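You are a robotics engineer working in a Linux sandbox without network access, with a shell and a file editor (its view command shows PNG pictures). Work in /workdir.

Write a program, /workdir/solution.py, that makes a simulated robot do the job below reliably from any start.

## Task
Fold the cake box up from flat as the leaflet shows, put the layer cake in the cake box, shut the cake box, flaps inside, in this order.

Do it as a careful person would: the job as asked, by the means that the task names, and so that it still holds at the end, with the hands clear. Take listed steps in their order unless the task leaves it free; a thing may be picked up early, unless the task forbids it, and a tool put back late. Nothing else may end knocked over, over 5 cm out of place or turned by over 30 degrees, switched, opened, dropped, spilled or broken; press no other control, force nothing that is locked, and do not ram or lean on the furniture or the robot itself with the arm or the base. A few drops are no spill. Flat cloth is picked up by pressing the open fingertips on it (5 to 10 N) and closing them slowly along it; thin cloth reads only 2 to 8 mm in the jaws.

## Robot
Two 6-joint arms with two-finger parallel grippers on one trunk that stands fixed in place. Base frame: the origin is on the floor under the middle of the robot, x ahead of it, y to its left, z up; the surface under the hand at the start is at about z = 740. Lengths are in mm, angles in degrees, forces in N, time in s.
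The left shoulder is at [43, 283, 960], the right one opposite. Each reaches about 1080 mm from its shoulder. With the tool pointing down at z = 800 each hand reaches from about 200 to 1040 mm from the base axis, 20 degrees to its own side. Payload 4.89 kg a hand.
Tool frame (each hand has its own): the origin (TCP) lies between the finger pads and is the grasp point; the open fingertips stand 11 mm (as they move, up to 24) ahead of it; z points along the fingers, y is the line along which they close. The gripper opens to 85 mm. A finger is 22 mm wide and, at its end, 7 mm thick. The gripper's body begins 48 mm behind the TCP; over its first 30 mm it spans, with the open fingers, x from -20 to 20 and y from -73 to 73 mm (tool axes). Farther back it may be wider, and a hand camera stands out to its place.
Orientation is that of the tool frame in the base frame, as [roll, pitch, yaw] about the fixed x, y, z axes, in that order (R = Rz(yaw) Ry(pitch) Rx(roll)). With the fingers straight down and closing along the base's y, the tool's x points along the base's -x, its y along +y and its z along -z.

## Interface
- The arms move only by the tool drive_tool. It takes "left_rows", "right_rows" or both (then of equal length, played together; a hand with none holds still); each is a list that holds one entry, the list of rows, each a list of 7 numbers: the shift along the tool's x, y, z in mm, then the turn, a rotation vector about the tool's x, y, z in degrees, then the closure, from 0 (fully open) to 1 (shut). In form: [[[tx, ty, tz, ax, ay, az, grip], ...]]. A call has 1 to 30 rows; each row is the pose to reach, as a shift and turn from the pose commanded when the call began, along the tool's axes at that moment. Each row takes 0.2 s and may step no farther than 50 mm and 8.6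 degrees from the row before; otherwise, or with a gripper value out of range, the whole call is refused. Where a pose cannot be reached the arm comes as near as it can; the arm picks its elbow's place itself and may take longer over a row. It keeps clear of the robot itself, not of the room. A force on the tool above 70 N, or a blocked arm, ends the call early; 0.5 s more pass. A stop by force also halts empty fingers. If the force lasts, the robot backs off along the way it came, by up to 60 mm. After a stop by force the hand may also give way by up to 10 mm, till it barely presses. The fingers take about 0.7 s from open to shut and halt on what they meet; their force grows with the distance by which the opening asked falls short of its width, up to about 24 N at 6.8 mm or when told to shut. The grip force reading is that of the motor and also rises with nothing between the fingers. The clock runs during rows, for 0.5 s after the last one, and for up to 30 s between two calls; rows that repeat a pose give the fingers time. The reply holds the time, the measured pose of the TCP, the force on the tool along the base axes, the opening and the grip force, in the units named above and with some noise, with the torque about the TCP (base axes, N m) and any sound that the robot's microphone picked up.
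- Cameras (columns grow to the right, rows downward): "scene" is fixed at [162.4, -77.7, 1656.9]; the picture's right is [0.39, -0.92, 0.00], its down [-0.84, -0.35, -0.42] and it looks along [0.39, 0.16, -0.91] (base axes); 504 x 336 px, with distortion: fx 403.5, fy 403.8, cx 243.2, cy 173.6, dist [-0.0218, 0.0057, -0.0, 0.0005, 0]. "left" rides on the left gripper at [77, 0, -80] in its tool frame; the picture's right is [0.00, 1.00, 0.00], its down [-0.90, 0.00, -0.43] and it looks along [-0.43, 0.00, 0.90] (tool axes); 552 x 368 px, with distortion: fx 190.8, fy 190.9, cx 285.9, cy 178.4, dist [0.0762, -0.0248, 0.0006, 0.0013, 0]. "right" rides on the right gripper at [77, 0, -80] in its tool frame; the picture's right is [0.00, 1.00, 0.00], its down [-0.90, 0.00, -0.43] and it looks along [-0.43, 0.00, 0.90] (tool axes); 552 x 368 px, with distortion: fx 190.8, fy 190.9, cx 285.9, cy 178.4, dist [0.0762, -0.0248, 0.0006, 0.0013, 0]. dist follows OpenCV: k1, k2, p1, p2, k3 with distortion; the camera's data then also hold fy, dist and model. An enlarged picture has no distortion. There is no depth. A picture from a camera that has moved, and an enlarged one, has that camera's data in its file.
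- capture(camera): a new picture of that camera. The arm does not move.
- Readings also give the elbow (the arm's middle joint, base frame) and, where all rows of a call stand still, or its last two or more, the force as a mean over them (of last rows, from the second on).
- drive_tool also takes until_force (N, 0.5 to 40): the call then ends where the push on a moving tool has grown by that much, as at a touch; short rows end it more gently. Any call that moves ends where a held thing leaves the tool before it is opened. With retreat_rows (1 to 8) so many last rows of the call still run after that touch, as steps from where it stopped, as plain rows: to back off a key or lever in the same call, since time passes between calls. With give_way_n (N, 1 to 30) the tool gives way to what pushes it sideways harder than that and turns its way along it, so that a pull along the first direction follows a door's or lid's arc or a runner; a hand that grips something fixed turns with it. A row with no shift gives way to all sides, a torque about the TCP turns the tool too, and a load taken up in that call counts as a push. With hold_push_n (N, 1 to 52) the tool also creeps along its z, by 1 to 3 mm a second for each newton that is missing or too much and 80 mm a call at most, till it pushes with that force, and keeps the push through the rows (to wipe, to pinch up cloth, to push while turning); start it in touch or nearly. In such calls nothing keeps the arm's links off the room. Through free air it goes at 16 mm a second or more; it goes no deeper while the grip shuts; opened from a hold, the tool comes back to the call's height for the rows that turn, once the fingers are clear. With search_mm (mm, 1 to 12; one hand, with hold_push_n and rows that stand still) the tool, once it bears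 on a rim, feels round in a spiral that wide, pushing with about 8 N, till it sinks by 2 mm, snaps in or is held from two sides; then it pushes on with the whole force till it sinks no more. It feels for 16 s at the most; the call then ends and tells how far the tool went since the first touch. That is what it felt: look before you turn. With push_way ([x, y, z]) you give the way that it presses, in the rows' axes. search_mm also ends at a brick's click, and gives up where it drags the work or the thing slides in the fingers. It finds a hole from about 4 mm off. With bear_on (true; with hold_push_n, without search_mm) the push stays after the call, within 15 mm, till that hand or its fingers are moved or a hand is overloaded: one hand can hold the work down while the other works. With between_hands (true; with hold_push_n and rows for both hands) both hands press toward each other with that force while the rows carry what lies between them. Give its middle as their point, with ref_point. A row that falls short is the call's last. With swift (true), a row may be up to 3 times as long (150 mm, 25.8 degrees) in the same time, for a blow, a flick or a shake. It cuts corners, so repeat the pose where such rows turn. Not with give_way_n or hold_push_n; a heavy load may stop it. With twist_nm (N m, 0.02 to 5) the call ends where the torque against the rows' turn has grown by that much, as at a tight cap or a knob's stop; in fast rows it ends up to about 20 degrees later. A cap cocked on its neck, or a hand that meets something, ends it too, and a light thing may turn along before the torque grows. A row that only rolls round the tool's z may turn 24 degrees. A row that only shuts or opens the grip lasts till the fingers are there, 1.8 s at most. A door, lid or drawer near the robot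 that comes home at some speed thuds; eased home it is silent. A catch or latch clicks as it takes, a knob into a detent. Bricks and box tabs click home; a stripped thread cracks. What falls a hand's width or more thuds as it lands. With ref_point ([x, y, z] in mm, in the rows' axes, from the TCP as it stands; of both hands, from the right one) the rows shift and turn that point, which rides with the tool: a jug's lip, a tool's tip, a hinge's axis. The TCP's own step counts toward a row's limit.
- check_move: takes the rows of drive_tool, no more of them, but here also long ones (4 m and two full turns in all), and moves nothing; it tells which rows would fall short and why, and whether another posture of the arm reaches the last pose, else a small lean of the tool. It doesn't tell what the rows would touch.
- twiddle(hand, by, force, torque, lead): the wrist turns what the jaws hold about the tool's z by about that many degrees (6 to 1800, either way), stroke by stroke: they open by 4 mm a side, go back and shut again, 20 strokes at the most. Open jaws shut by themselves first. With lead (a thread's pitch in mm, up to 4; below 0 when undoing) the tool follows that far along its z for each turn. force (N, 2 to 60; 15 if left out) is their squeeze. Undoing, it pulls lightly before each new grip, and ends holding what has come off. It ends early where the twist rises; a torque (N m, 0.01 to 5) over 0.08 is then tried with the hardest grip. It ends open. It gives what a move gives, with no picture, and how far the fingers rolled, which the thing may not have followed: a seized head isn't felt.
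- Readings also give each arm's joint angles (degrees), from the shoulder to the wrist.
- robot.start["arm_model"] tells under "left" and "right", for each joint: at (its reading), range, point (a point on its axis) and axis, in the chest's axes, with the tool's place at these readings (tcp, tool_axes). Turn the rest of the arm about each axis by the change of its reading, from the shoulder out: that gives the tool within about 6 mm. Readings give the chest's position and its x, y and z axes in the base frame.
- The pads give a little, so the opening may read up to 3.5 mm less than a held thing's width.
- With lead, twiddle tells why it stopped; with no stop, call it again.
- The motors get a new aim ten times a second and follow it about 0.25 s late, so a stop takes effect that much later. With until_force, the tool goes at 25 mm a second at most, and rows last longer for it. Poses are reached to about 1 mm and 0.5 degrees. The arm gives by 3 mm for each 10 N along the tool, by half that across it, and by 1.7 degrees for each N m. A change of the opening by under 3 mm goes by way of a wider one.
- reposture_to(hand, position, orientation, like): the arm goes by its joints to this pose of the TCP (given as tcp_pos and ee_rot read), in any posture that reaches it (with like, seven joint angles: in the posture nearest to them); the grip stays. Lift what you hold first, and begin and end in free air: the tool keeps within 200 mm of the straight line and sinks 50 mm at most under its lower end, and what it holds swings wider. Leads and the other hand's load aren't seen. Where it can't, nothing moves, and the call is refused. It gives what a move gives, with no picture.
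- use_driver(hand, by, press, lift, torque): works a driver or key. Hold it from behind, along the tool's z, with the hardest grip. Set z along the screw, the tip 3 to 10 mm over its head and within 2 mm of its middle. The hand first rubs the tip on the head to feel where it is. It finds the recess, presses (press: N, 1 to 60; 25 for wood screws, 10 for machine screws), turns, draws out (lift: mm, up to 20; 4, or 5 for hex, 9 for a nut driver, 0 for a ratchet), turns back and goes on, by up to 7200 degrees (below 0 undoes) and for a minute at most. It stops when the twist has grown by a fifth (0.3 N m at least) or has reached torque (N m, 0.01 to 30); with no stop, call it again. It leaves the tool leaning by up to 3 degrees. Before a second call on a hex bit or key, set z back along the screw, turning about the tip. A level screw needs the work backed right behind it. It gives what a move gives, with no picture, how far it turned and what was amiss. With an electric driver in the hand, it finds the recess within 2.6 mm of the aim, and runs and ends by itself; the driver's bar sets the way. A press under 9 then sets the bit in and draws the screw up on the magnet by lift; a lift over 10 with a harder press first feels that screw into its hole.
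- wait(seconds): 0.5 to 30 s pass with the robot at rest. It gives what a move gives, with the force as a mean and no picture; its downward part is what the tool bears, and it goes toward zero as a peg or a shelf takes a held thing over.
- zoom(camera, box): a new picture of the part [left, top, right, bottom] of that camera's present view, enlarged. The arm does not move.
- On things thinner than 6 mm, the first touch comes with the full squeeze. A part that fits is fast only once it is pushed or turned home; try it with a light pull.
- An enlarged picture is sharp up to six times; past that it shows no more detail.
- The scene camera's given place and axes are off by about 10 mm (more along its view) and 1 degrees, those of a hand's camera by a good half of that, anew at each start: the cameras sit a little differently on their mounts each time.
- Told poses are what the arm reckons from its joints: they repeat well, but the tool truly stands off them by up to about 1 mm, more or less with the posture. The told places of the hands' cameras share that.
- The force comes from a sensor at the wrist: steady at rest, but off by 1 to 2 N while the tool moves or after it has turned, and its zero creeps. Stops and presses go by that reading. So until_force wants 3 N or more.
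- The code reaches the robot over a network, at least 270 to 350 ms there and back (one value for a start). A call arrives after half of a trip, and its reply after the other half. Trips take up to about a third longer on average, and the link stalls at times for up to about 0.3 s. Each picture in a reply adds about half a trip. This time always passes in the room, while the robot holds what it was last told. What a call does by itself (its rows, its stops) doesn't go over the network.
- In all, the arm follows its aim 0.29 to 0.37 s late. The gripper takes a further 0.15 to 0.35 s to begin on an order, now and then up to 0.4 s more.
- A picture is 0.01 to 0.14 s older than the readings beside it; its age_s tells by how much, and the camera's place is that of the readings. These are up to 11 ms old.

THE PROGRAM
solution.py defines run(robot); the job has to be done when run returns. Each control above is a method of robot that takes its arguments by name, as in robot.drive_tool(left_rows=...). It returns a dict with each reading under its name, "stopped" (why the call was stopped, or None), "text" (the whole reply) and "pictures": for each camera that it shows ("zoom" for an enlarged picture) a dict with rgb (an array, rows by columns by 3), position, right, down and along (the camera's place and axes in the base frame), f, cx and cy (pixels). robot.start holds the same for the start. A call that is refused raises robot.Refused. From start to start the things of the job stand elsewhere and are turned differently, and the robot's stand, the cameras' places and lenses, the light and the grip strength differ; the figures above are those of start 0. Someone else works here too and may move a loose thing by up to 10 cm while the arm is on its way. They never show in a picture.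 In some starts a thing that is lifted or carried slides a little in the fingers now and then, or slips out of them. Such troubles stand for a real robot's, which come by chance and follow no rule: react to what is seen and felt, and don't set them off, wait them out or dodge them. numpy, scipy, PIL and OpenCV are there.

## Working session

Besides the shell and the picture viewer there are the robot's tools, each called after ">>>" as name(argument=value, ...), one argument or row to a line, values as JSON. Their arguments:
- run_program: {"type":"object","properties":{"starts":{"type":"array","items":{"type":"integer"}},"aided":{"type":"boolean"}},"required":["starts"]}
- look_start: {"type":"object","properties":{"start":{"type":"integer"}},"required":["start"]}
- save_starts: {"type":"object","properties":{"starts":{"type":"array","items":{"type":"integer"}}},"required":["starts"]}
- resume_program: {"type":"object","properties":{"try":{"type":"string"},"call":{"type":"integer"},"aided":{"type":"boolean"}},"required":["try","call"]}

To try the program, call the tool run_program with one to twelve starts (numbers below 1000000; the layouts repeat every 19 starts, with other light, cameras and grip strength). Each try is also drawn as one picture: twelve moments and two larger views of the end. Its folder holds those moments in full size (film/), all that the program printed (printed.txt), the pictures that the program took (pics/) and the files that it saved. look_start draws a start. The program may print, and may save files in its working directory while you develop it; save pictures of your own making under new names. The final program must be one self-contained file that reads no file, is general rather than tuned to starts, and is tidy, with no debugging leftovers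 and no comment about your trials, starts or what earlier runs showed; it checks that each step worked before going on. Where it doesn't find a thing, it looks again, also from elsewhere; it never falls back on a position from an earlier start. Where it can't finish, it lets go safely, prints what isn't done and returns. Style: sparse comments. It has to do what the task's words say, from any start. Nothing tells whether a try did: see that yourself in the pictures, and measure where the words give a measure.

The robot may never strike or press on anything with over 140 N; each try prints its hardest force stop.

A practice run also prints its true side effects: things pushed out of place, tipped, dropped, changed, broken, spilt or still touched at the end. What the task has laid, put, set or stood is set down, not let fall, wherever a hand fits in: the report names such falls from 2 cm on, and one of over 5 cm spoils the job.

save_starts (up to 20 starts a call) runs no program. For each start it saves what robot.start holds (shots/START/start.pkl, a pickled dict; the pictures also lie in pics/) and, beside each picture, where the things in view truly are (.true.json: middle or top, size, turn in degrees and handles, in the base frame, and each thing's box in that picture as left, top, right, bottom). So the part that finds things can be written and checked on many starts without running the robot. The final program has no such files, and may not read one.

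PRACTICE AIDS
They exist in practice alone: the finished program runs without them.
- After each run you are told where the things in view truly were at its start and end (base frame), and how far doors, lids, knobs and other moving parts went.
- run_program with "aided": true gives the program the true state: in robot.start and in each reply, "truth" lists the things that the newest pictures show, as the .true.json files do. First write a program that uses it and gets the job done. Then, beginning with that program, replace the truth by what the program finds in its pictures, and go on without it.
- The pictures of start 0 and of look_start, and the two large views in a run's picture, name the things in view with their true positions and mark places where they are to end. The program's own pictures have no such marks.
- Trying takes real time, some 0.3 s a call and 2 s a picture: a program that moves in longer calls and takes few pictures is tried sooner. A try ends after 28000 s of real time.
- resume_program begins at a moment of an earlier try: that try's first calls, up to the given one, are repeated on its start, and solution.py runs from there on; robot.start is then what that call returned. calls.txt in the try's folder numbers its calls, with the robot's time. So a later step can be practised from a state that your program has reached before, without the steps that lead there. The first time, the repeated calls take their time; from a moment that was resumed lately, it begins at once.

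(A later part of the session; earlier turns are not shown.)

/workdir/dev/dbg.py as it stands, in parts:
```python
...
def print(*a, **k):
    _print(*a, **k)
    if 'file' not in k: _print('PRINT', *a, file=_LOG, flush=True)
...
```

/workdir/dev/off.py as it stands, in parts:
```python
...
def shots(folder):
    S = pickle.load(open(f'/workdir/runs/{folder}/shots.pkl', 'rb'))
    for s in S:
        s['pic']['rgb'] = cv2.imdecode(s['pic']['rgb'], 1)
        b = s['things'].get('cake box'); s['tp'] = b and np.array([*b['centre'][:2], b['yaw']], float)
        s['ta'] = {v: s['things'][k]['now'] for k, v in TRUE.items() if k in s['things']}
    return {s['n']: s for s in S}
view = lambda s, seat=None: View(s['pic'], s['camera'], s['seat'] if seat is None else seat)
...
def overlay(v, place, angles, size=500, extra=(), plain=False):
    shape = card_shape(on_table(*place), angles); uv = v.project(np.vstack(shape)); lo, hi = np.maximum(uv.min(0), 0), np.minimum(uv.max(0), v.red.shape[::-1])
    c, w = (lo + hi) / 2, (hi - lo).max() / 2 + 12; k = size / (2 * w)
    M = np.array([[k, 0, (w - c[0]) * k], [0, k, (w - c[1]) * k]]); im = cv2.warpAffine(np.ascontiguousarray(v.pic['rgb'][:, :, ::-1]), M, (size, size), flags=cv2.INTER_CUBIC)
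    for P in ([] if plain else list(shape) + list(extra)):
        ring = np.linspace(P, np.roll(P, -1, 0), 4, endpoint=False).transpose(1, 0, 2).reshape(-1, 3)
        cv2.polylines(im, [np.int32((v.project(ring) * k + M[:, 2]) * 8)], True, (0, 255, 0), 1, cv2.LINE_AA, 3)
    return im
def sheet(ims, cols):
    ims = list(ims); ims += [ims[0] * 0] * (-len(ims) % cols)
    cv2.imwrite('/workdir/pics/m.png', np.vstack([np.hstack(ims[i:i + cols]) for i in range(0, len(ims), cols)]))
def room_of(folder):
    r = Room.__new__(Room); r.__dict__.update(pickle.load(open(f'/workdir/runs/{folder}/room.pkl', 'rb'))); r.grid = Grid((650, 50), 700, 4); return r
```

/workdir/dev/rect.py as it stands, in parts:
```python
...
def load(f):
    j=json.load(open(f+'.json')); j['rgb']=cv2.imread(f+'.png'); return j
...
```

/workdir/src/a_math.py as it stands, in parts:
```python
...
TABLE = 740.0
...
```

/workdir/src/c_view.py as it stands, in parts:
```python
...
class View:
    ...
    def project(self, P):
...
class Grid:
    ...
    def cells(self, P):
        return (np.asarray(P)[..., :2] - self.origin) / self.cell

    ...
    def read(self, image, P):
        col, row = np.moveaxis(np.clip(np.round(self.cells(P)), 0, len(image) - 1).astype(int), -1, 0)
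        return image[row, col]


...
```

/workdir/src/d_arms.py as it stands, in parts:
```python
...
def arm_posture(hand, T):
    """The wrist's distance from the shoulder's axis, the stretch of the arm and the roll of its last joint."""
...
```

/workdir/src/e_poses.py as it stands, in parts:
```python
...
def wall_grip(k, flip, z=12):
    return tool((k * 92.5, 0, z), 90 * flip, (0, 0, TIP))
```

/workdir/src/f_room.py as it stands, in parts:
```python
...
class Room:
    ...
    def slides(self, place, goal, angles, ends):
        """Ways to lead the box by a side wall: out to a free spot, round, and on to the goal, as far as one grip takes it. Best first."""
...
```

```bash
cd /workdir; ls runs/047_start0 runs/047_start0/film; grep -v glance runs/047_start9/log.txt | cut -c1-210 | awk '/crease_wing/{f=1} f' | head -70
```

```text
runs/047_start0:
calls.txt
film
film.png
log.txt
pics
printed.txt
room.pkl
shots.pkl
solution.py
state_111.pkl
state_137.pkl
state_151.pkl
state_165.pkl
state_179.pkl
state_196.pkl
state_212.pkl
state_229.pkl
state_239.pkl
state_249.pkl
state_259.pkl
state_26.pkl
state_271.pkl
state_283.pkl
state_295.pkl
state_307.pkl
state_37.pkl
state_52.pkl
state_65.pkl
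state_78.pkl
state_9.pkl
state_95.pkl

runs/047_start0/film:
00_0s.png
01_28s.png
02_53s.png
03_87s.png
04_115s.png
05_149s.png
06_191s.png
07_240s.png
08_303s.png
09_379s.png
10_469s.png
11_566s.png
crease_wing [1] #233
    catch edge 0.8 d -2.2 z 0.2 f[9.4 0.7 1.4]
  look #247 t473 [494.6 -99.2 59.0] err[0.2 -0.6 -0.0] sh0.98 w+=48/45
crease_wing [-1] #247
    catch edge -0.1 d -2.2 z -0.0 f[-8.9 -0.8 5.2]
  look #261 t495 [495.1 -98.5 58.8] err[0.4 0.2 -0.2] sh0.97 w+=47/45 w-=48/44
crease_flap [] #261
    catch edge -0.2 d -2.2 z -0.5 f[-1.0 7.7 3.1]
  look #275 t520 [498.4 -97.6 59.9] err[0.6 -0.2 -0.1] sh0.98 w+=48/45 w-=48/44 flap=58/59
    cake in False err[-0.2 -0.6 0.3] [-201.9 15.8 0.0]
put_cake [] #275
    cake [384.6 -266.7 126.7] err[2.5 -1.1 0.7]
  look #291 t552 [498.4 -98.0 59.8] err[0.2 -0.3 -0.2] sh0.89 w+=48/45 w-=48/44 flap=57/59
    cake in True err[-0.7 1.2 -1.0] [5.2 3.0 0.0]
crease_lid [] #291
    catch edge 3.1 d -2.2 z -0.1 f[-3.9 15.2 3.8]
  look #307 t583 [498.5 -98.6 61.4] err[0.6 -0.3 0.4] sh0.98 w+=36/35 w-=36/34 flap=57/60 back=37/37 lid=36/37
tuck_lid [] #307
    guide (56, 44, 64, 69, 0.6) l[-0.0 0.4 -0.4] r[0.4 0.9 0.1] err[0.6 -0.3 0.4] back=53 lid=49 w+=35 w-=34 flap=60
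    guide (56, 44, 64, 44) l[2.1 0.8 0.2] r[-1.9 -0.8 -0.8] err[0.6 -0.3 0.4] back=52 lid=50 w+=92 w-=90 flap=59
    guide (60, 92, 62, 44) l[2.2 0.2 -0.3] r[-2.4 0.8 2.3] err[0.1 0.6 0.4] back=73 lid=76 w+=91 w-=91 flap=59
    guide (60, 92, 62, 57) l[-0.0 0.2 -0.1] r[0.4 -0.7 -0.2] err[2.3 0.7 -0.6] back=73 lid=76 w+=87 w-=87 flap=59
    guide (58, 116, 32, 58) l[0.2 -0.2 0.4] r[-0.3 -0.5 0.8] err[2.3 0.7 -0.6] back=39 lid=123 w+=87 w-=87 flap=59
    guide (58, 116, 32, 58, 1, -15) l[0.2 -0.2 -0.7] r[0.0 -0.1 -0.1] err[2.3 0.7 -0.6] back=39 lid=123 w+=87 w-=87 flap=59
  look #317 t608 [498.7 -100.9 61.6] err[0.4 -0.5 -0.4] sh0.92 w+=90/87 w-=90/87 flap=70/59 back=39/39 lid=122/123
push_home [22] #317
  look #329 t630 [498.8 -100.8 61.7] err[0.6 -0.6 -0.3] sh1.00 w+=90/87 w-=90/87 flap=90/48 back=35/37 lid=91/125
push_home [22] #329
  look #341 t651 [498.9 -100.8 61.7] err[0.6 -0.7 -0.3] sh0.99 w+=90/87 w-=90/87 flap=90/48 back=32/34 lid=79/125
push_home [22] #341
  look #353 t673 [498.9 -100.9 61.7] err[0.5 -0.8 -0.3] sh0.99 w+=90/87 w-=90/87 flap=90/48 back=31/34 lid=79/125
push_home [22] #353
  look #365 t695 [498.7 -100.9 61.8] err[0.4 -0.6 -0.2] sh1.00 w+=90/87 w-=90/87 flap=90/48 back=32/34 lid=89/124
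PRINT Not done: standing the back wall up and what comes after it (it did not work in four attempts).
end #365 t695 s+=89 s-=90 e+=90 e-=90 front=89 ridge=91 inner=88 back=34 lid=124 w+=87 w-=87 flap=48
```

```bash
cd /workdir; cat > /tmp/v1.py <<'E'
exec(open('/workdir/dev/off.py').read())
S=shots('047_start0')
ims=[]
for n in (228,229,238,239,270,271):
    s=S[n]; ims.append(overlay(view(s),s['tp'],s['ta'],400,plain=True))
sheet(ims,3)
E
python3 /tmp/v1.py
```

```text
(no output)
```

View /workdir/pics/m.png

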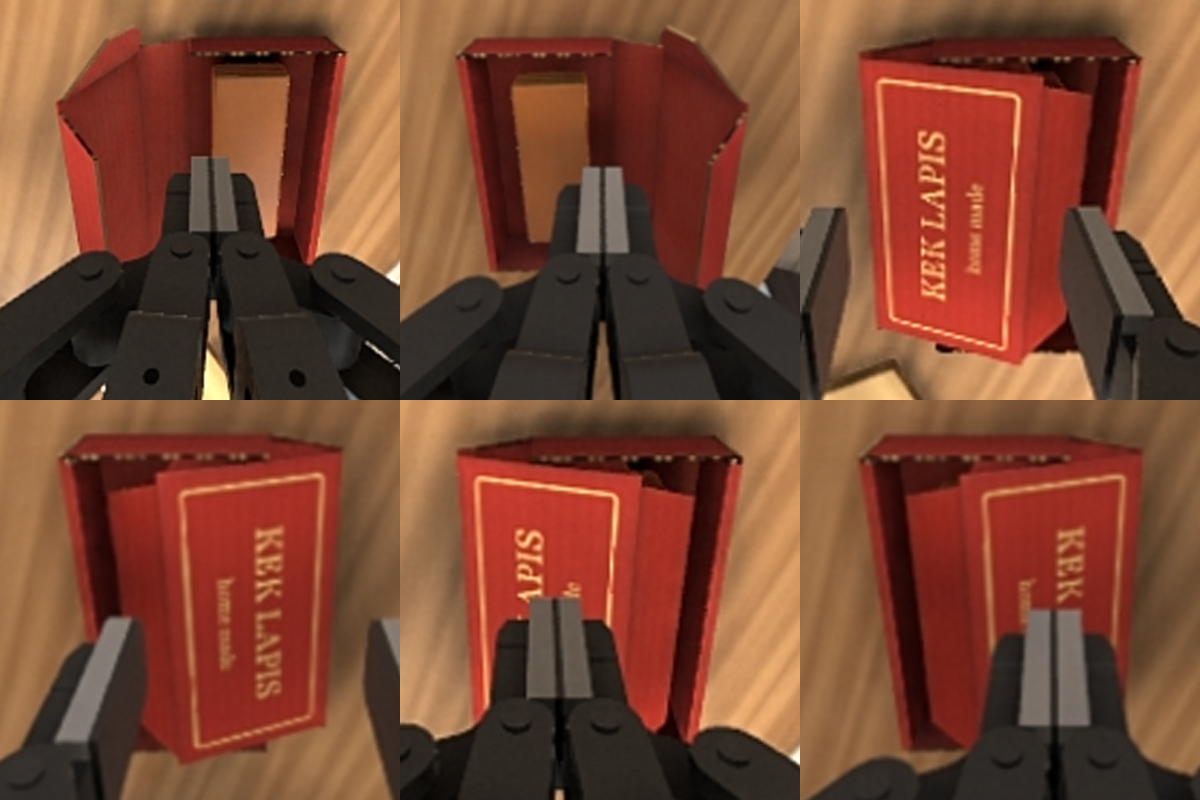

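```bash
cd /workdir; cut -c1-200 runs/047_start1/log.txt | awk '/crease_wing/{f=1} f' | head -70
```

```text
crease_wing [1] #143
    glance lr err[1.0 0.9 -0.3] sh0.99 n435
    glance l err[1.8 0.9 -0.2] sh1.00 n180
    catch edge -2.3 d -4.4 z -1.5 f[8.1 0.4 2.1]
  look #159 t294 [472.2 175.6 76.9] err[1.4 1.1 -0.1] sh0.98 w+=45/42
crease_wing [-1] #159
    glance lr err[1.2 1.4 -0.0] sh0.97 n429
    glance r err[1.7 2.2 0.1] sh1.00 n179
    catch edge 0.9 d -2.2 z -0.3 f[-11.0 1.1 5.2]
  look #173 t317 [472.5 176.9 76.7] err[1.8 0.9 -0.3] sh0.97 w+=44/42 w-=48/44
crease_flap [] #173
    glance lr err[1.5 1.0 -0.5] sh0.95 n344
    glance r err[2.2 1.5 -0.4] sh1.00 n93
    catch edge -1.0 d -3.4 z -0.2 f[0.4 6.2 3.1]
  look #188 t344 [474.5 178.0 77.3] err[0.9 0.8 0.3] sh0.98 w+=45/42 w-=48/44 flap=2/0
    goal [471.5 171.0 77.0] lack -3
slide [] #188
    glance l err[1.5 -0.0 0.3] sh0.98 n174
  look #198 t367 [471.6 174.5 77.1] err[1.3 0.7 0.1] sh0.98 w+=43/42 w-=47/44 flap=2/0
crease_flap [] #198
    glance lr err[1.0 1.1 0.0] sh0.95 n345
    glance r err[1.4 1.9 0.0] sh1.00 n92
    catch edge -1.4 d -3.4 z -0.1 f[-1.7 7.1 3.5]
  look #213 t394 [474.1 176.6 78.1] err[1.6 0.2 0.1] sh0.97 w+=44/42 w-=48/44 flap=58/58
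    cake in False err[-0.3 1.3 -0.6] [-212.9 12.9 0.0]
    goal [471.1 172.6 77.0] lack -3
slide [] #213
    glance l err[2.0 -0.6 0.1] sh0.97 n174
  look #223 t418 [471.3 176.1 77.1] err[1.1 -0.1 0.1] sh0.97 w+=44/42 w-=48/44 flap=58/58
put_cake [] #223
    cake [418.1 -25.2 80.9] err[3.6 1.5 -0.1]
    glance l err[1.8 -0.2 0.3] sh0.94 n148
PRINT putting the cake in: the cake slipped out of the fingers
  look #237 t440 [471.4 175.8 76.9] err[0.9 -0.2 -0.1] sh0.92 w+=43/42 w-=48/44 flap=58/58
    cake in False err[-2.4 -12.3 1.2] [-208.0 74.0 0.0]
put_cake [] #237
    cake [338.0 -1.3 77.0] err[3.0 3.8 -0.0]
PRINT putting the cake in: the fingers missed the cake
  look #249 t458 [471.9 176.0 77.1] err[1.2 -0.6 0.1] sh0.16 w+=45/42 w-=48/44 flap=57/58
    cake in False err[-111.5 49.5 1.0] [-202.7 91.0 0.0]
put_cake [] #249
      #252 drive_tool: heard: thud
    cake [309.2 115.3 75.3] err[2.0 1.3 -0.7]
    glance FAILED #258 the box is no longer where it was share 1.00 err[3.2 0.7 0.5] was err[12.1 -12.5 7.1] s+=90 s-=89 e+=90 e-=90 front=89 ridge=89 inner=90 back=-0 w+=42 flap=57
PRINT putting the cake in: the box is no longer where it was
  look #262 t478 [455.5 170.3 70.0] err[1.1 0.9 -0.0] sh0.57 w+=45/42 w-=18/15 flap=58/57
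    cake in False err[-1.6 106.1 -1.7] [-101.8 118.6 0.0]
    goal [472.5 173.3 77.0] lack -3
slide [] #262
    glance l err[1.4 0.1 -0.0] sh0.99 n173
  look #272 t502 [472.9 175.7 76.7] err[1.6 0.5 -0.3] sh0.09 w+=45/42 w-=16/15 flap=57/57
put_cake [] #272
      #275 drive_tool: heard: thud
    cake [409.9 60.5 69.9] err[3.2 -2.1 -4.1]
    glance l err[2.5 0.5 0.7] sh0.84 n159
    glance l err[2.9 0.5 0.9] sh0.90 n147
  look #290 t532 [474.1 177.0 77.3] err[1.0 0.1 0.3] sh0.92 w+=43/42 w-=16/15 flap=57/57
    cake in True err[4.0 0.6 0.0] [3.0 4.8 0.0]
crease_lid [] #290
    glance lr err[1.7 -1.2 0.3] sh0.91 n371
    glance r err[1.7 -2.4 0.4] sh0.93 n159
    catch edge 1.6 d -2.2 z -0.6 f[-1.6 10.6 3.1]
  look #306 t564 [473.2 176.2 78.8] err[1.2 0.1 -0.2] sh0.99 w+=35/32 w-=16/15 flap=57/55 back=47/46 lid=26/27
tuck_lid [] #306
    guide (56, 44, 64, 69, 0.6) l[0.0 0.4 0.6] r[0.2 0.7 -0.5] err[1.2 0.1 -0.2] back=63 lid=33 w+=32 w-=28 flap=55
    guide (56, 44, 64, 44) l[1.8 0.5 0.2] r[-2.8 -0.4 -0.1] err[0.0 0.9 -0.2] back=63 lid=35 w+=92 w-=92 flap=55
    guide (60, 92, 62, 44) l[0.8 0.3 1.8] r[-1.3 0.0 1.0] err[0.0 0.9 -0.2] back=89 lid=54 w+=91 w-=92 flap=55
    guide (60, 92, 62, 57) l[-0.9 0.2 0.7] r[0.2 0.1 -1.0] err[1.0 1.1 -0.2] back=89 lid=54 w+=87 w-=86 flap=55
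    guide (58, 116, 32, 58) l[0.5 0.2 8.6] r[-2.0 2.0 6.4] err[1.0 1.1 -0.2] back=72 lid=100 w+=87 w-=87 flap=32
    guide (58, 116, 32, 58, 1, -15) l[-0.1 0.1 0.6] r[-0.3 -0.3 -1.2] err[1.0 1.1 -0.2] back=71 lid=90 w+=87 w-=87 flap=45
```

```bash
cd /workdir; cut -c1-200 runs/047_start18/log.txt | awk '/crease_flap/{f=1} f' | head -30; echo; cut -c1-230 runs/047_start13/log.txt | head -60
```

```text
crease_flap [] #162
    glance lr err[-0.6 1.0 0.4] sh0.98 n327
    glance r err[-0.8 1.7 0.3] sh1.00 n93
    catch edge -0.6 d -3.4 z -6.2 f[0.9 8.1 2.9]
  look #181 t314 [541.2 188.4 91.1] err[-0.6 0.8 0.1] sh0.98 w+=46/44 w-=48/44 flap=2/0
crease_flap [] #181
    glance lr err[-0.1 1.2 -0.0] sh0.98 n324
    glance r err[0.2 2.3 0.0] sh1.00 n91
    catch edge 2.6 d -2.2 z -6.1 f[0.0 13.5 4.1]
  look #199 t346 [541.4 188.3 91.0] err[-0.7 1.6 -0.0] sh0.97 w+=46/44 w-=48/44 flap=2/0
crease_flap [] #199
    glance lr err[-0.5 1.8 -0.1] sh0.98 n330
    glance r err[-0.3 2.9 -0.1] sh1.00 n91
    catch edge 3.0 d -2.2 z -6.5 f[-3.1 17.0 6.8]
  look #217 t379 [541.5 188.2 91.0] err[-0.8 1.5 -0.0] sh0.97 w+=45/44 w-=48/44 flap=2/0
crease_flap [] #217
    glance lr err[-0.5 1.9 -0.1] sh0.98 n324
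    glance r err[-0.3 2.7 -0.0] sh1.00 n91
    catch edge 3.0 d -2.2 z -6.2 f[0.6 18.2 4.6]
  look #235 t411 [541.5 188.4 91.1] err[-0.6 1.5 0.1] sh0.98 w+=46/44 w-=48/44 flap=1/0
PRINT Not done: creasing the lid's flap and what comes after it (it did not work in four attempts).
end #235 t411 s+=89 s-=89 e+=90 e-=90 front=89 ridge=89 inner=90 w+=44 w-=44

survey #9 t12 [779.4 71.0 218.9] err[-0.3 0.3 -0.1] sh0.99 cake [625.8 -80.2 130.9] err[-0.1 1.1 -0.1]
    goal [765.4 177.0 21.0] lack 1
fold_side [-1, 'left', 0, 0] #10
    glance lr err[0.6 -1.5 -0.3] sh0.85 n409
    glance l err[0.8 0.2 0.1] sh1.00 n176
    catch edge 0.6 d -2.2 z -0.7 f[-7.2 0.0 -0.2]
  look #25 t42 [779.8 71.2 218.9] err[0.1 -0.3 -0.1] sh0.99 s-=83/82 e-=-24/-25 s+=1/0
    goal [763.8 175.2 17.0] lack -0
slide [] #25
      #26 check_move: left hand would fall short: row 19, 20, 21, 22 (row 19: joint 6 at its end (1 is at the shoulder); short by 6.0 mm and 65.0 degrees; another posture of the arm reaches th
      #27 check_move: left hand would fall short: row 6, 7, 8, 9, 10, 11, 12, 13, 14 (row 6: joint 6 at its end (1 is at the shoulder); short by 3.0 mm and 81.0 degrees; another posture of the
    glance l err[-0.3 0.4 -0.0] sh1.00 n192
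  look #38 t70 [790.2 217.7 100.1] err[-0.2 0.8 0.1] sh0.96 s-=84/82 e-=-26/-25 s+=1/0
slide [] #38
    glance l err[0.7 -0.6 0.3] sh0.94 n142
  look #48 t94 [760.5 174.3 17.1] err[-1.4 0.7 0.1] sh0.97 s-=78/82 e-=-25/-25 s+=-2/0
fold_side [1, 'left'] #48
    glance lr err[-2.2 1.4 -0.2] sh1.00 n389
    glance l err[-0.5 0.6 0.1] sh0.99 n162
    catch edge 0.2 d -2.2 z -0.6 f[10.4 0.1 0.0]
  look #63 t118 [760.8 174.7 17.4] err[-1.2 0.1 0.4] sh0.90 s-=85/82 e-=-27/-25 s+=88/82 e+=-30/-28
fold_ear [1] #63
      #64 drive_tool: left hand out of reach, approached as far as the arm can: row 5 (row 5: joint 3 at its end (1 is at the shoulder); short by 12.0 mm and 0.0 degrees)
PRINT folding the ears in: a pose was out of reach
  look #68 t124 [760.6 174.7 17.4] err[-1.5 0.1 0.4] sh0.89 s-=78/82 e-=-26/-25 s+=87/82 e+=-31/-28
fold_ear [1] #68
      #69 drive_tool: left hand out of reach, approached as far as the arm can: row 5 (row 5: joint 3 at its end (1 is at the shoulder); short by 13.0 mm and 0.0 degrees)
PRINT folding the ears in: a pose was out of reach
  look #73 t132 [760.7 174.8 17.3] err[-1.3 0.2 0.3] sh0.90 s-=78/82 e-=-26/-25 s+=87/82 e+=-31/-28
fold_ear [1] #73
      #74 drive_tool: left hand out of reach, approached as far as the arm can: row 5 (row 5: joint 3 at its end (1 is at the shoulder); short by 13.0 mm and 0.0 degrees)
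PRINT folding the ears in: a pose was out of reach
  look #78 t139 [760.5 174.7 17.3] err[-1.5 0.1 0.3] sh0.92 s-=78/82 e-=-26/-25 s+=87/82 e+=-30/-28
fold_ear [1] #78
      #79 drive_tool: left hand out of reach, approached as far as the arm can: row 5 (row 5: joint 3 at its end (1 is at the shoulder); short by 12.0 mm and 0.0 degrees)
PRINT folding the ears in: a pose was out of reach
  look #83 t146 [760.4 174.7 17.3] err[-1.6 0.2 0.3] sh0.90 s-=78/82 e-=-26/-25 s+=87/82 e+=-31/-28
PRINT Not done: folding the ears in and what comes after it (it did not work in four attempts).
end #83 t146 s+=82 s-=82 e+=-28 e-=-25
```

```bash
cd /workdir; cat > /tmp/v2.py <<'E'
exec(open('/workdir/dev/off.py').read())
ims=[]
for f,ns in (('047_start18',(3,170)),('047_start0',(3,170))):
    S=shots(f); r=room_of(f)
    c=cv2.findContours(np.uint8(r.over_table>0),0,1)[0][0][:,0]*4+r.grid.origin
    P=np.column_stack([c,np.full(len(c),TABLE)])
    print(f, [ (y, float(r.grid.xy[0,np.argmax(r.over_table[int(r.grid.cells([0,y])[1])]>0),0])) for y in (-200,0,150,300)])
    for n in ns:
        n=min(S,key=lambda m:abs(m-n)); v=view(S[n]); im=np.ascontiguousarray(v.pic['rgb'][:,:,::-1])
        for u in v.project(P): cv2.circle(im,(int(u[0]),int(u[1])),1,(0,255,0),-1)
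        ims.append(im)
sheet(ims,2)
E
python3 /tmp/v2.py
```

```text
047_start18 [(-200, 318.0), (0, 306.0), (150, 302.0), (300, 306.0)]
047_start0 [(-200, 282.0), (0, 278.0), (150, 278.0), (300, 278.0)]
```

View /workdir/pics/m.png

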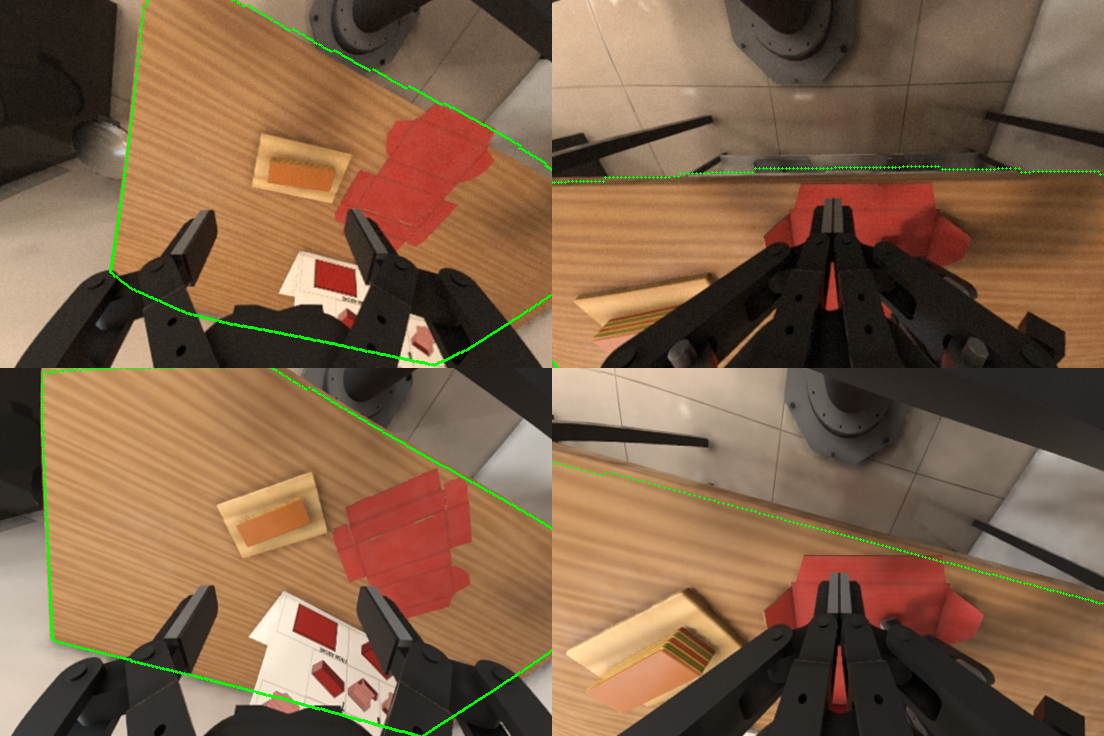

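```bash
cd /workdir; ls -t pics | head -30; grep -il leaflet runs/00*/printed.txt 2>/dev/null | head; cat > /tmp/v3.py <<'E'
exec(open('/workdir/dev/off.py').read())
S=shots('047_start1')
for n in S:
    if 222<n<292:
        c=S[n]['things']['layer cake']; print(n,S[n]['camera'],{k:c[k] for k in c if k not in('name','box','boxes','pixels')})
print(S[223]['things'].keys()); print({k:v for k,v in S[223]['things'].items() if 'leaf' in k})
E
python3 /tmp/v3.py | cut -c1-330 | awk 'NR%2==1 || /leaf/'; sed -n '224,246p' runs/047_start1/calls.txt | cut -c1-150
```

```text
m.png
a.png
all_scene.png
223 right {'centre': [419.0, -29.0, 767.0], 'size': [140.0, 52.0, 30.0], 'yaw': 81.0, 'tilt': 0, 'foot_top_z': [752.0, 782.0]}
227 right {'centre': [419.0, -29.0, 767.0], 'size': [140.0, 52.0, 30.0], 'yaw': 81.0, 'tilt': 0, 'foot_top_z': [752.0, 782.0]}
232 left {'centre': [418.0, -29.0, 767.0], 'size': [140.0, 52.0, 30.0], 'yaw': 81.0, 'tilt': 0, 'foot_top_z': [752.0, 782.0]}
237 right {'centre': [341.0, -5.0, 762.0], 'size': [140.0, 52.0, 30.0], 'yaw': 77.0, 'tilt': 18, 'foot_top_z': [740.0, 785.0]}
241 right {'centre': [341.0, -5.0, 762.0], 'size': [140.0, 52.0, 30.0], 'yaw': 77.0, 'tilt': 18, 'foot_top_z': [740.0, 785.0]}
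248 left {'centre': [413.0, 95.0, 940.0], 'size': [140.0, 52.0, 30.0], 'yaw': 76.0, 'tilt': 18, 'foot_top_z': [918.0, 963.0]}
251 left {'centre': [413.0, 95.0, 940.0], 'size': [140.0, 52.0, 30.0], 'yaw': 76.0, 'tilt': 18, 'foot_top_z': [918.0, 963.0]}
255 right {'centre': [310.0, 113.0, 757.0], 'size': [140.0, 52.0, 30.0], 'yaw': 76.0, 'tilt': 180, 'foot_top_z': [742.0, 772.0]}
261 left {'centre': [413.0, 93.0, 940.0], 'size': [140.0, 52.0, 30.0], 'yaw': 77.0, 'tilt': 180, 'foot_top_z': [925.0, 956.0]}
265 left {'centre': [397.0, -562.0, 1045.0], 'size': [140.0, 52.0, 30.0], 'yaw': 45.0, 'tilt': 180, 'foot_top_z': [1030.0, 1060.0]}
272 right {'centre': [413.0, 91.0, 940.0], 'size': [140.0, 52.0, 30.0], 'yaw': 77.0, 'tilt': 180, 'foot_top_z': [925.0, 955.0]}
276 right {'centre': [407.0, 58.0, 787.0], 'size': [140.0, 52.0, 30.0], 'yaw': 74.0, 'tilt': 163, 'foot_top_z': [752.0, 823.0]}
280 right {'centre': [407.0, 58.0, 787.0], 'size': [140.0, 52.0, 30.0], 'yaw': 74.0, 'tilt': 163, 'foot_top_z': [752.0, 823.0]}
285 left {'centre': [386.0, 194.0, 791.0], 'size': [140.0, 52.0, 30.0], 'yaw': 80.0, 'tilt': 163, 'foot_top_z': [756.0, 826.0]}
290 right {'centre': [470.0, 177.0, 757.0], 'size': [140.0, 52.0, 30.0], 'yaw': 80.0, 'tilt': 180, 'foot_top_z': [742.0, 772.0]}
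dict_keys(['cake box', 'layer cake', 'inside', 'left lid wing', 'lid flap', 'lid', 'box leaflet', 'back wall', 'cake board', 'left side', 'right lid wing', 'left front ear', 'right side', 'front wall', 'right front ear', 'wall top', 'inner wall'])
{'box leaflet': {'name': 'box leaflet', 'centre': [719.0, 265.0, 873.0], 'size': [420.0, 193.0, 265.0], 'yaw': -78.0, 'tilt': 0, 'foot_top_z': [740.0, 1005.0]}}
224 421.2 s drive_tool
225 421.6 s capture
226 425.0 s drive_tool
227 425.5 s capture
228 427.9 s drive_tool
229 428.3 s capture
230 430.1 s drive_tool
231 432.7 s drive_tool
232 433.0 s capture
233 435.5 s drive_tool
234 436.7 s drive_tool
235 439.6 s drive_tool
236 439.9 s capture
237 440.4 s capture
238 443.1 s drive_tool
239 443.5 s capture
240 446.9 s drive_tool
241 447.3 s capture
242 449.7 s drive_tool
243 450.1 s capture
244 452.2 s drive_tool
245 454.0 s drive_tool
246 455.4 s drive_tool
```

```bash
cd /workdir; ls runs | head -50 | tr '\n' ' '; ls runs/001*/pics runs/002*/pics runs/003*/pics 2>/dev/null | grep -v json | head -40; cat dev/e1.py | head -30
```

```text
002_start12 003_start3 004_start3 005_start2 006_start3 007_start3 008_start3 009_start3 010_start3 011_start18 011_start7 012_start18 013_start18 014_start12 014_start18 015_start18 016_start18 017_start18 018_start18 019_start18 020_start18 021_start18 022_start18 023_start18 024_start18 025_start18 026_start18 027_start18 028_start18 029_start18 030_start18 031_start18 032_start18 033_start18 034_start18 035_start18 036_start18 037_start18 038_start18 039_start18 040_start18 041_start18 042_start18 043_start19 043_start20 043_start21 043_start22 043_start23 043_start24 043_start25 runs/002_start12/pics:
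000_left.png
000_right.png
000_scene.png
001_zoom.png
002_zoom.png
003_zoom.png
004_zoom.png
005_zoom.png
006_zoom.png
007_zoom.png
008_zoom.png
009_zoom.png
010_zoom.png
012_zoom.png
013_zoom.png

runs/003_start3/pics:
000_left.png
000_right.png
000_scene.png
011_zoom.png

def run(robot):
    A = Arms(robot)
    B = box_frame(robot.start)
    def P(p, z, x, off=(0,0,24)):
        return B @ tip_pose(frame(z, x), p, off)
    t=time.time()
    A.go(left=(P([-170,0,60],[0,0,-1],[0,-1,0]),1), right=(P([60,0,60],[-.3,0,-1],[0,-1,0]),1))
    print(time.time()-t, A.r['text'], A.r.keys(), type(A.r['pictures']), list(A.r['pictures']))
    tell(A,'above',B)
    A.go(left=P([-170,0,10],[0,0,-1],[0,-1,0]), right=P([60,0,10],[0,0,-1],[0,-1,0]))
    tell(A,'near',B)
    A.go(left=P([-170,0,-10],[0,0,-1],[0,-1,0]), step=2, until_force=4)
    print(A.r['text'])
    tell(A,'touch',B)
    A.go(right=P([60,0,-10],[0,0,-1],[0,-1,0]), step=2, until_force=4)
    tell(A,'touch',B)
    for i in range(4):
        A.go(left=[shifted(A.cmd['left'],[0,0,-1])]*3, right=[shifted(A.cmd['right'],[0,0,-1])]*3)
        tell(A,'press',B)
    snap(A,'s1',B[:3,3])
    for h in HANDS:
        r=robot.capture(camera=h)
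    print(r['truth'])
```

```bash
cd /workdir; cat > /tmp/v4.py <<'E'
import cv2,glob,numpy as np
fs=sorted(glob.glob('/workdir/runs/002_start12/pics/*zoom.png'))
ims=[cv2.resize(cv2.imread(f),(300,200),interpolation=cv2.INTER_AREA) for f in fs]
ims+=[ims[0]*0]*(-len(ims)%4)
cv2.imwrite('/workdir/pics/m.png',np.vstack([np.hstack(ims[i:i+4]) for i in range(0,len(ims),4)]))
E
python3 /tmp/v4.py
```

```text
(no output)
```

View /workdir/pics/m.png

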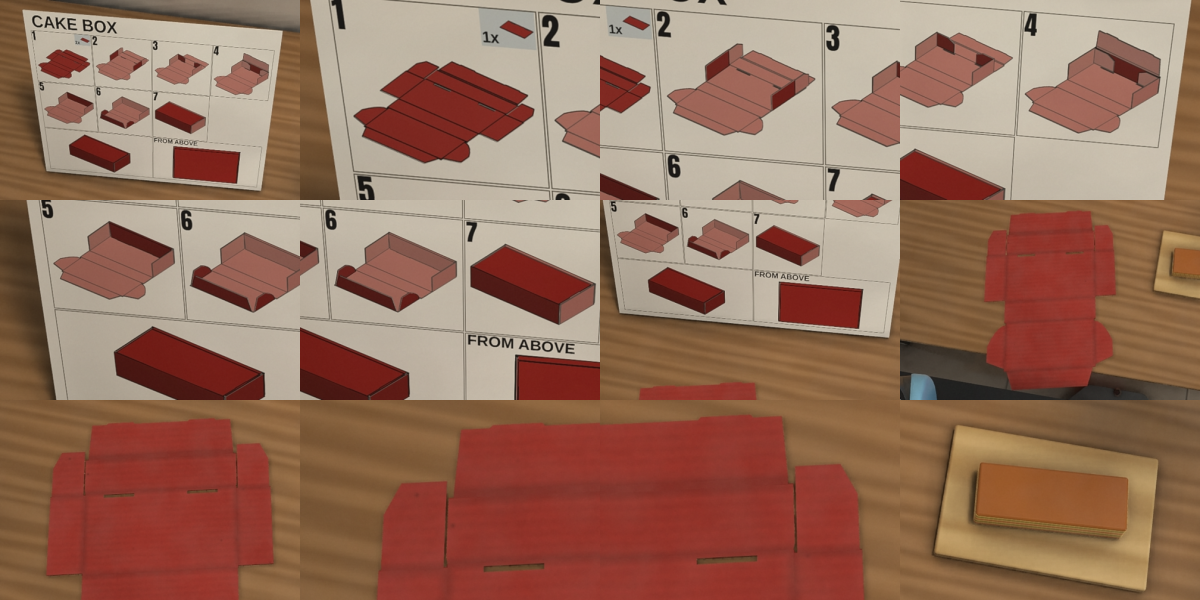

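```bash
cd /workdir; cut -c1-220 runs/047_start9/log.txt | head -32; echo; cut -c1-250 runs/047_start15/log.txt | head -8;  cut -c1-250 runs/047_start1/log.txt | grep -A3 push_home | head; python3 -c "
import pickle
d=pickle.load(open('/workdir/shots/0/start.pkl','rb'))
for j in d['arm_model']['left']['joints'] if isinstance(d['arm_model']['left'],dict) and 'joints' in d['arm_model']['left'] else [d['arm_model']['left']]: print(j)
print({k:v for k,v in d['arm_model']['left'].items() if k!='joints'})"
```

```text
survey #9 t13 [369.2 83.5 347.7] err[0.3 -0.5 -0.3] sh1.00 cake [383.4 -264.3 126.3] err[-0.2 -0.6 0.3]
    goal [383.2 9.5 115.0] lack -13
fold_side [-1, 'left', 0, 0] #10
    glance lr err[0.0 0.0 -0.3] sh0.93 n447
    glance l err[0.2 0.2 -0.2] sh1.00 n171
    catch edge -0.9 d -3.4 z -0.1 f[-7.3 1.0 2.4]
  look #26 t45 [370.4 83.7 347.7] err[0.5 -0.2 -0.3] sh0.96 s-=83/82 e-=-24/-25 s+=0/0
    goal [367.4 27.7 89.0] lack -5
slide [] #26
    glance l err[1.0 -0.4 -0.3] sh0.94 n152
  look #37 t73 [388.1 23.5 79.3] err[-0.5 -0.2 0.3] sh0.93 s-=86/82 e-=2/-25 s+=0/0
slide [] #37
    glance l err[1.0 -0.7 0.4] sh0.88 n119
  look #47 t95 [380.1 24.8 88.9] err[-1.2 -0.1 -0.1] sh0.89 s-=86/82 e-=3/-25 s+=1/0
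slide [] #47
    glance l err[0.4 -0.6 0.0] sh0.88 n121
  look #57 t117 [380.0 24.6 88.5] err[-0.4 0.0 -0.5] sh0.87 s-=86/82 e-=3/-25 s+=0/0
slide [] #57
    glance l err[0.8 -0.6 -0.4] sh0.87 n117
  look #67 t140 [379.8 24.7 88.7] err[-0.3 0.2 -0.3] sh0.87 s-=85/82 e-=3/-25 s+=0/0
PRINT folding up the sides: the box did not get to where both hands reach it
  look #71 t144 [379.7 24.7 88.7] err[-0.3 0.3 -0.3] sh0.89 s-=85/82 e-=3/-25 s+=1/0
    goal [369.7 28.7 91.0] lack -5
slide [] #71
    glance l err[0.7 -0.2 -0.2] sh0.88 n120
  look #81 t166 [378.6 23.4 90.0] err[-0.6 0.4 -0.0] sh0.93 s-=85/82 e-=3/-25 s+=0/0
slide [] #81
    glance l err[0.8 -0.3 0.0] sh0.88 n119
  look #91 t188 [378.9 22.9 90.1] err[-1.1 0.1 0.1] sh0.92 s-=85/82 e-=3/-25 s+=0/0
slide [] #91
    glance l err[0.1 -0.3 0.1] sh0.87 n117
  look #101 t210 [378.8 22.6 90.1] err[-0.4 0.2 0.1] sh0.93 s-=85/82 e-=3/-25 s+=0/0

survey #9 t13 [801.5 125.2 337.4] err[0.7 -0.6 0.4] sh0.99 cake [673.6 -142.0 24.2] err[-0.2 1.2 0.2]
    goal [718.5 129.2 91.0] lack -2
      #10 check_move: right hand would fall short: row 3 (row 3: joint 3 at its end (1 is at the shoulder); short by 12.0 mm and 1.0 degrees; another posture of the arm reaches the last pose)
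      #11 check_move: left hand would fall short: row 4, 5 (row 4: the arm would meet the other arm; short by 36.0 mm and 18.0 degrees; another posture of the arm reaches the last pose)
      #11 check_move: right hand would fall short: row 4, 5 (row 4: the arm would meet the other arm; short by 26.0 mm and 15.0 degrees; another posture of the arm reaches the last pose)
      #12 check_move: left hand would fall short: row 5 (row 5: joint 3 at its end (1 is at the shoulder); short by 14.0 mm and 5.0 degrees; another posture of the arm reaches the last pose)
      #12 check_move: right hand would fall short: row 9 (row 9: the arm would meet the other arm; short by 26.0 mm and 0.0 degrees; another posture of the arm reaches the last pose)
      #13 check_move: left hand would fall short: row 5 (row 5: joint 3 at its end (1 is at the shoulder); short by 10.0 mm and 4.0 degrees; another posture of the arm reaches the last pose)
push_home [22] #326
      #327 drive_tool: left hand out of reach, approached as far as the arm can: row 7 (row 7: the arm would meet the other arm; short by 5.0 mm and 4.0 degrees)
      #327 drive_tool: right hand out of reach, approached as far as the arm can: row 7 (row 7: the arm would meet the other arm; short by 4.0 mm and 4.0 degrees)
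PRINT standing the back wall up: a pose was out of reach
--
push_home [22] #331
      #332 drive_tool: left hand out of reach, approached as far as the arm can: row 7 (row 7: the arm would meet the other arm; short by 6.0 mm and 5.0 degrees)
      #332 drive_tool: right hand out of reach, approached as far as the arm can: row 7 (row 7: the arm would meet the other arm; short by 3.0 mm and 3.0 degrees)
PRINT standing the back wall up: a pose was out of reach
--
{'at': [6.9, -2.01, 0.0, 102.37, 100.34, 90.01, 6.91], 'range': [[-170.0, 170.0], [-95.0, 112.0], [0.0, 0.0], [2.0, 164.0], [-66.0, 273.0], [-170.0, 170.0], [-175.0, 175.0]], 'point': [[60.0, 420.0, 0.0], [43.4, 283.0, 0.0], [43.4, 283.0, 0.0], [44.3, 414.8, 424.7], [427.2, 368.5, 354.3], [411.9, 242.4, 354.3], [511.1, 230.4, 254.3]], 'axis': [[0.0, 0.0, -1.0], [0.1202, 0.9927, 0.0], [0.0, 0.0, 0.0], [0.1202, 0.9927, 0.0], [-0.1202, -0.9927, 0.0], [0.9927, -0.1202, -0.0003], [0.0003, -0.0001, 1.0]], 'slides': [False, False, False, False, False, False, False], 'tcp': [511.1, 230.4, 112.2], 'tool_axes': [[-1.0, -0.0001, 0.0003], [-0.0001, 1.0, 0.0001], [-0.0003, 0.0001, -1.0]]}
{'at': [6.9, -2.01, 0.0, 102.37, 100.34, 90.01, 6.91], 'range': [[-170.0, 170.0], [-95.0, 112.0], [0.0, 0.0], [2.0, 164.0], [-66.0, 273.0], [-170.0, 170.0], [-175.0, 175.0]], 'point': [[60.0, 420.0, 0.0], [43.4, 283.0, 0.0], [43.4, 283.0, 0.0], [44.3, 414.8, 424.7], [427.2, 368.5, 354.3], [411.9, 242.4, 354.3], [511.1, 230.4, 254.3]], 'axis': [[0.0, 0.0, -1.0], [0.1202, 0.9927, 0.0], [0.0, 0.0, 0.0], [0.1202, 0.9927, 0.0], [-0.1202, -0.9927, 0.0], [0.9927, -0.1202, -0.0003], [0.0003, -0.0001, 1.0]], 'slides': [False, False, False, False, False, False, False], 'tcp': [511.1, 230.4, 112.2], 'tool_axes': [[-1.0, -0.0001, 0.0003], [-0.0001, 1.0, 0.0001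], [-0.0003, 0.0001, -1.0]]}
```

```bash
cd /workdir; cat > /tmp/v2.py <<'E'
exec(open('/workdir/dev/off.py').read())
ims=[]
for f,ns in (('047_start9',(5,8,49,57)),):
    S=shots(f); r=room_of(f)
    c=cv2.findContours(np.uint8(r.over_table>0),0,1)[0][0][:,0]*4+r.grid.origin
    P=np.column_stack([c,np.full(len(c),TABLE)])
    print(f, [ (y, float(r.grid.xy[0,np.argmax(r.over_table[int(r.grid.cells([0,y])[1])]>0),0])) for y in (-200,0,150,300)], list(S)[:24])
    for n in ns:
        n=min(S,key=lambda m:abs(m-n)); v=view(S[n]); im=np.ascontiguousarray(v.pic['rgb'][:,:,::-1])
        for u in v.project(P): cv2.circle(im,(int(u[0]),int(u[1])),0,(0,255,0),-1)
        for u in v.project(np.array([(140,y,TABLE) for y in range(-300,300,20)],float)): cv2.circle(im,(int(u[0]),int(u[1])),1,(255,255,0),-1)
        ims.append(im)
sheet(ims,2)
E
python3 /tmp/v2.py; ls runs/047_start9/film
```

```text
047_start9 [(-200, 230.0), (0, 226.0), (150, 226.0), (300, 226.0)] [2, 3, 5, 6, 8, 9, 12, 13, 16, 25, 26, 29, 36, 37, 40, 46, 47, 50, 56, 57, 60, 66, 67, 70]
00_0s.png
01_30s.png
02_73s.png
03_101s.png
04_132s.png
05_173s.png
06_232s.png
07_288s.png
08_361s.png
09_451s.png
10_591s.png
11_696s.png
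```

View /workdir/pics/m.png

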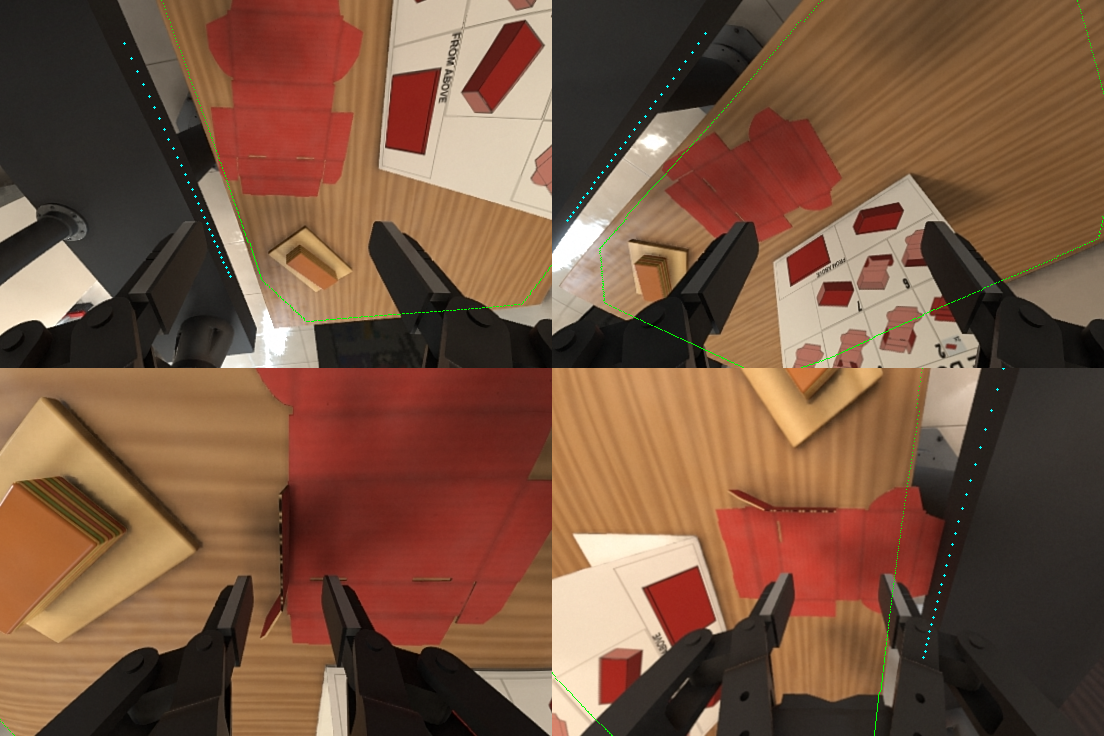

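```bash
cd /workdir; cat > /tmp/v5.py <<'E'
exec(open('/workdir/dev/off.py').read())
f='047_start13'; r=room_of(f); st=pickle.load(open(f'/workdir/runs/{f}/state_25.pkl','rb'))
S=shots(f)
for n in (24,25):
    p=S[n]['pic']; print(n,S[n]['camera'],p['position'],p['right'])
for c,k,hand,flip,path in r.slides(st['place'],np.array([763.8,175.2,17]),st['angles'],[-1]):
    if len(path):
        T=path@wall_grip(k,flip); print(round(c),k,hand,flip,len(path)); print(arm_posture(hand,T)[2].round(0)); print(arm_posture(hand,T)[0].round(0))
E
python3 /tmp/v5.py; python3 dev/t3.py 32 34 28 20
```

```text
24 left [ 803.1  206.8 1030.4] [ 1. -0.  0.]
25 right [ 775.3 -140.5 1028.7] [-1.  0. -0.]
15 -1 left -1 27
[-40. -42. -44. -46. -48. -50. -52. -42. -31. -19.  -8.   4.  16.  29.  42.  55.  68.  81.  94. 107. 119. 119. 119. 119. 119. 119. 119.]
[843. 826. 809. 793. 777. 763. 749. 730. 710. 691. 672. 656. 642. 631. 625. 622. 625. 631. 642. 656. 673. 673. 673. 673. 673. 673. 673.]
16 -1 left 1 30
[140. 138. 136. 134. 132. 130. 128. 117. 106.  95.  85.  74.  64.  54.  43.  33.  22.  11.  -0. -12. -23. -35. -48. -61. -61. -61. -61. -61. -61. -61.]
[843. 826. 809. 793. 777. 763. 749. 768. 785. 799. 811. 818. 823. 823. 820. 812. 802. 788. 772. 754. 734. 713. 692. 673. 673. 673. 673. 673. 673. 673.]
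31 -1 left -1 17
[ -40.  -42.  -44.  -46.  -48.  -50.  -52.  -63.  -74.  -85.  -95. -106. -116. -126. -137. -147. -158.]
[843. 826. 809. 793. 777. 763. 749. 768. 785. 799. 811. 818. 823. 823. 820. 812. 802.]
34 -1 left 1 10
[140. 138. 136. 134. 132. 130. 128. 138. 149. 161.]
[843. 826. 809. 793. 777. 763. 749. 730. 710. 691.]
32 goal [759. 153.  19.] 21 2 fold 16 (-1, 'left', 0, 0) slide  20l minclr 12 1.9s (array([723.,  76.,  17.]), np.float64(5.0))
34 goal [723. 132.  93.] 0 -1 fold 15 (-1, 'left', -22, -55) slide  6l minclr 15 1.9s (array([736., 115., 103.]), np.float64(-8.787599563598633))
28 goal [385.  14. 111.] 10 -10 fold 15 (-1, 'left', 22, 0) slide  10l minclr 14 1.8s (array([499., -99.,  55.]), np.float64(-2.0759811401367188))
20 goal [432. 264.  73.] 20 -14 fold 5 (1, 'right', 0, -55) slide  6l minclr 12 1.8s (array([469., 170.,  77.]), np.float64(-4.772873413278205))
```

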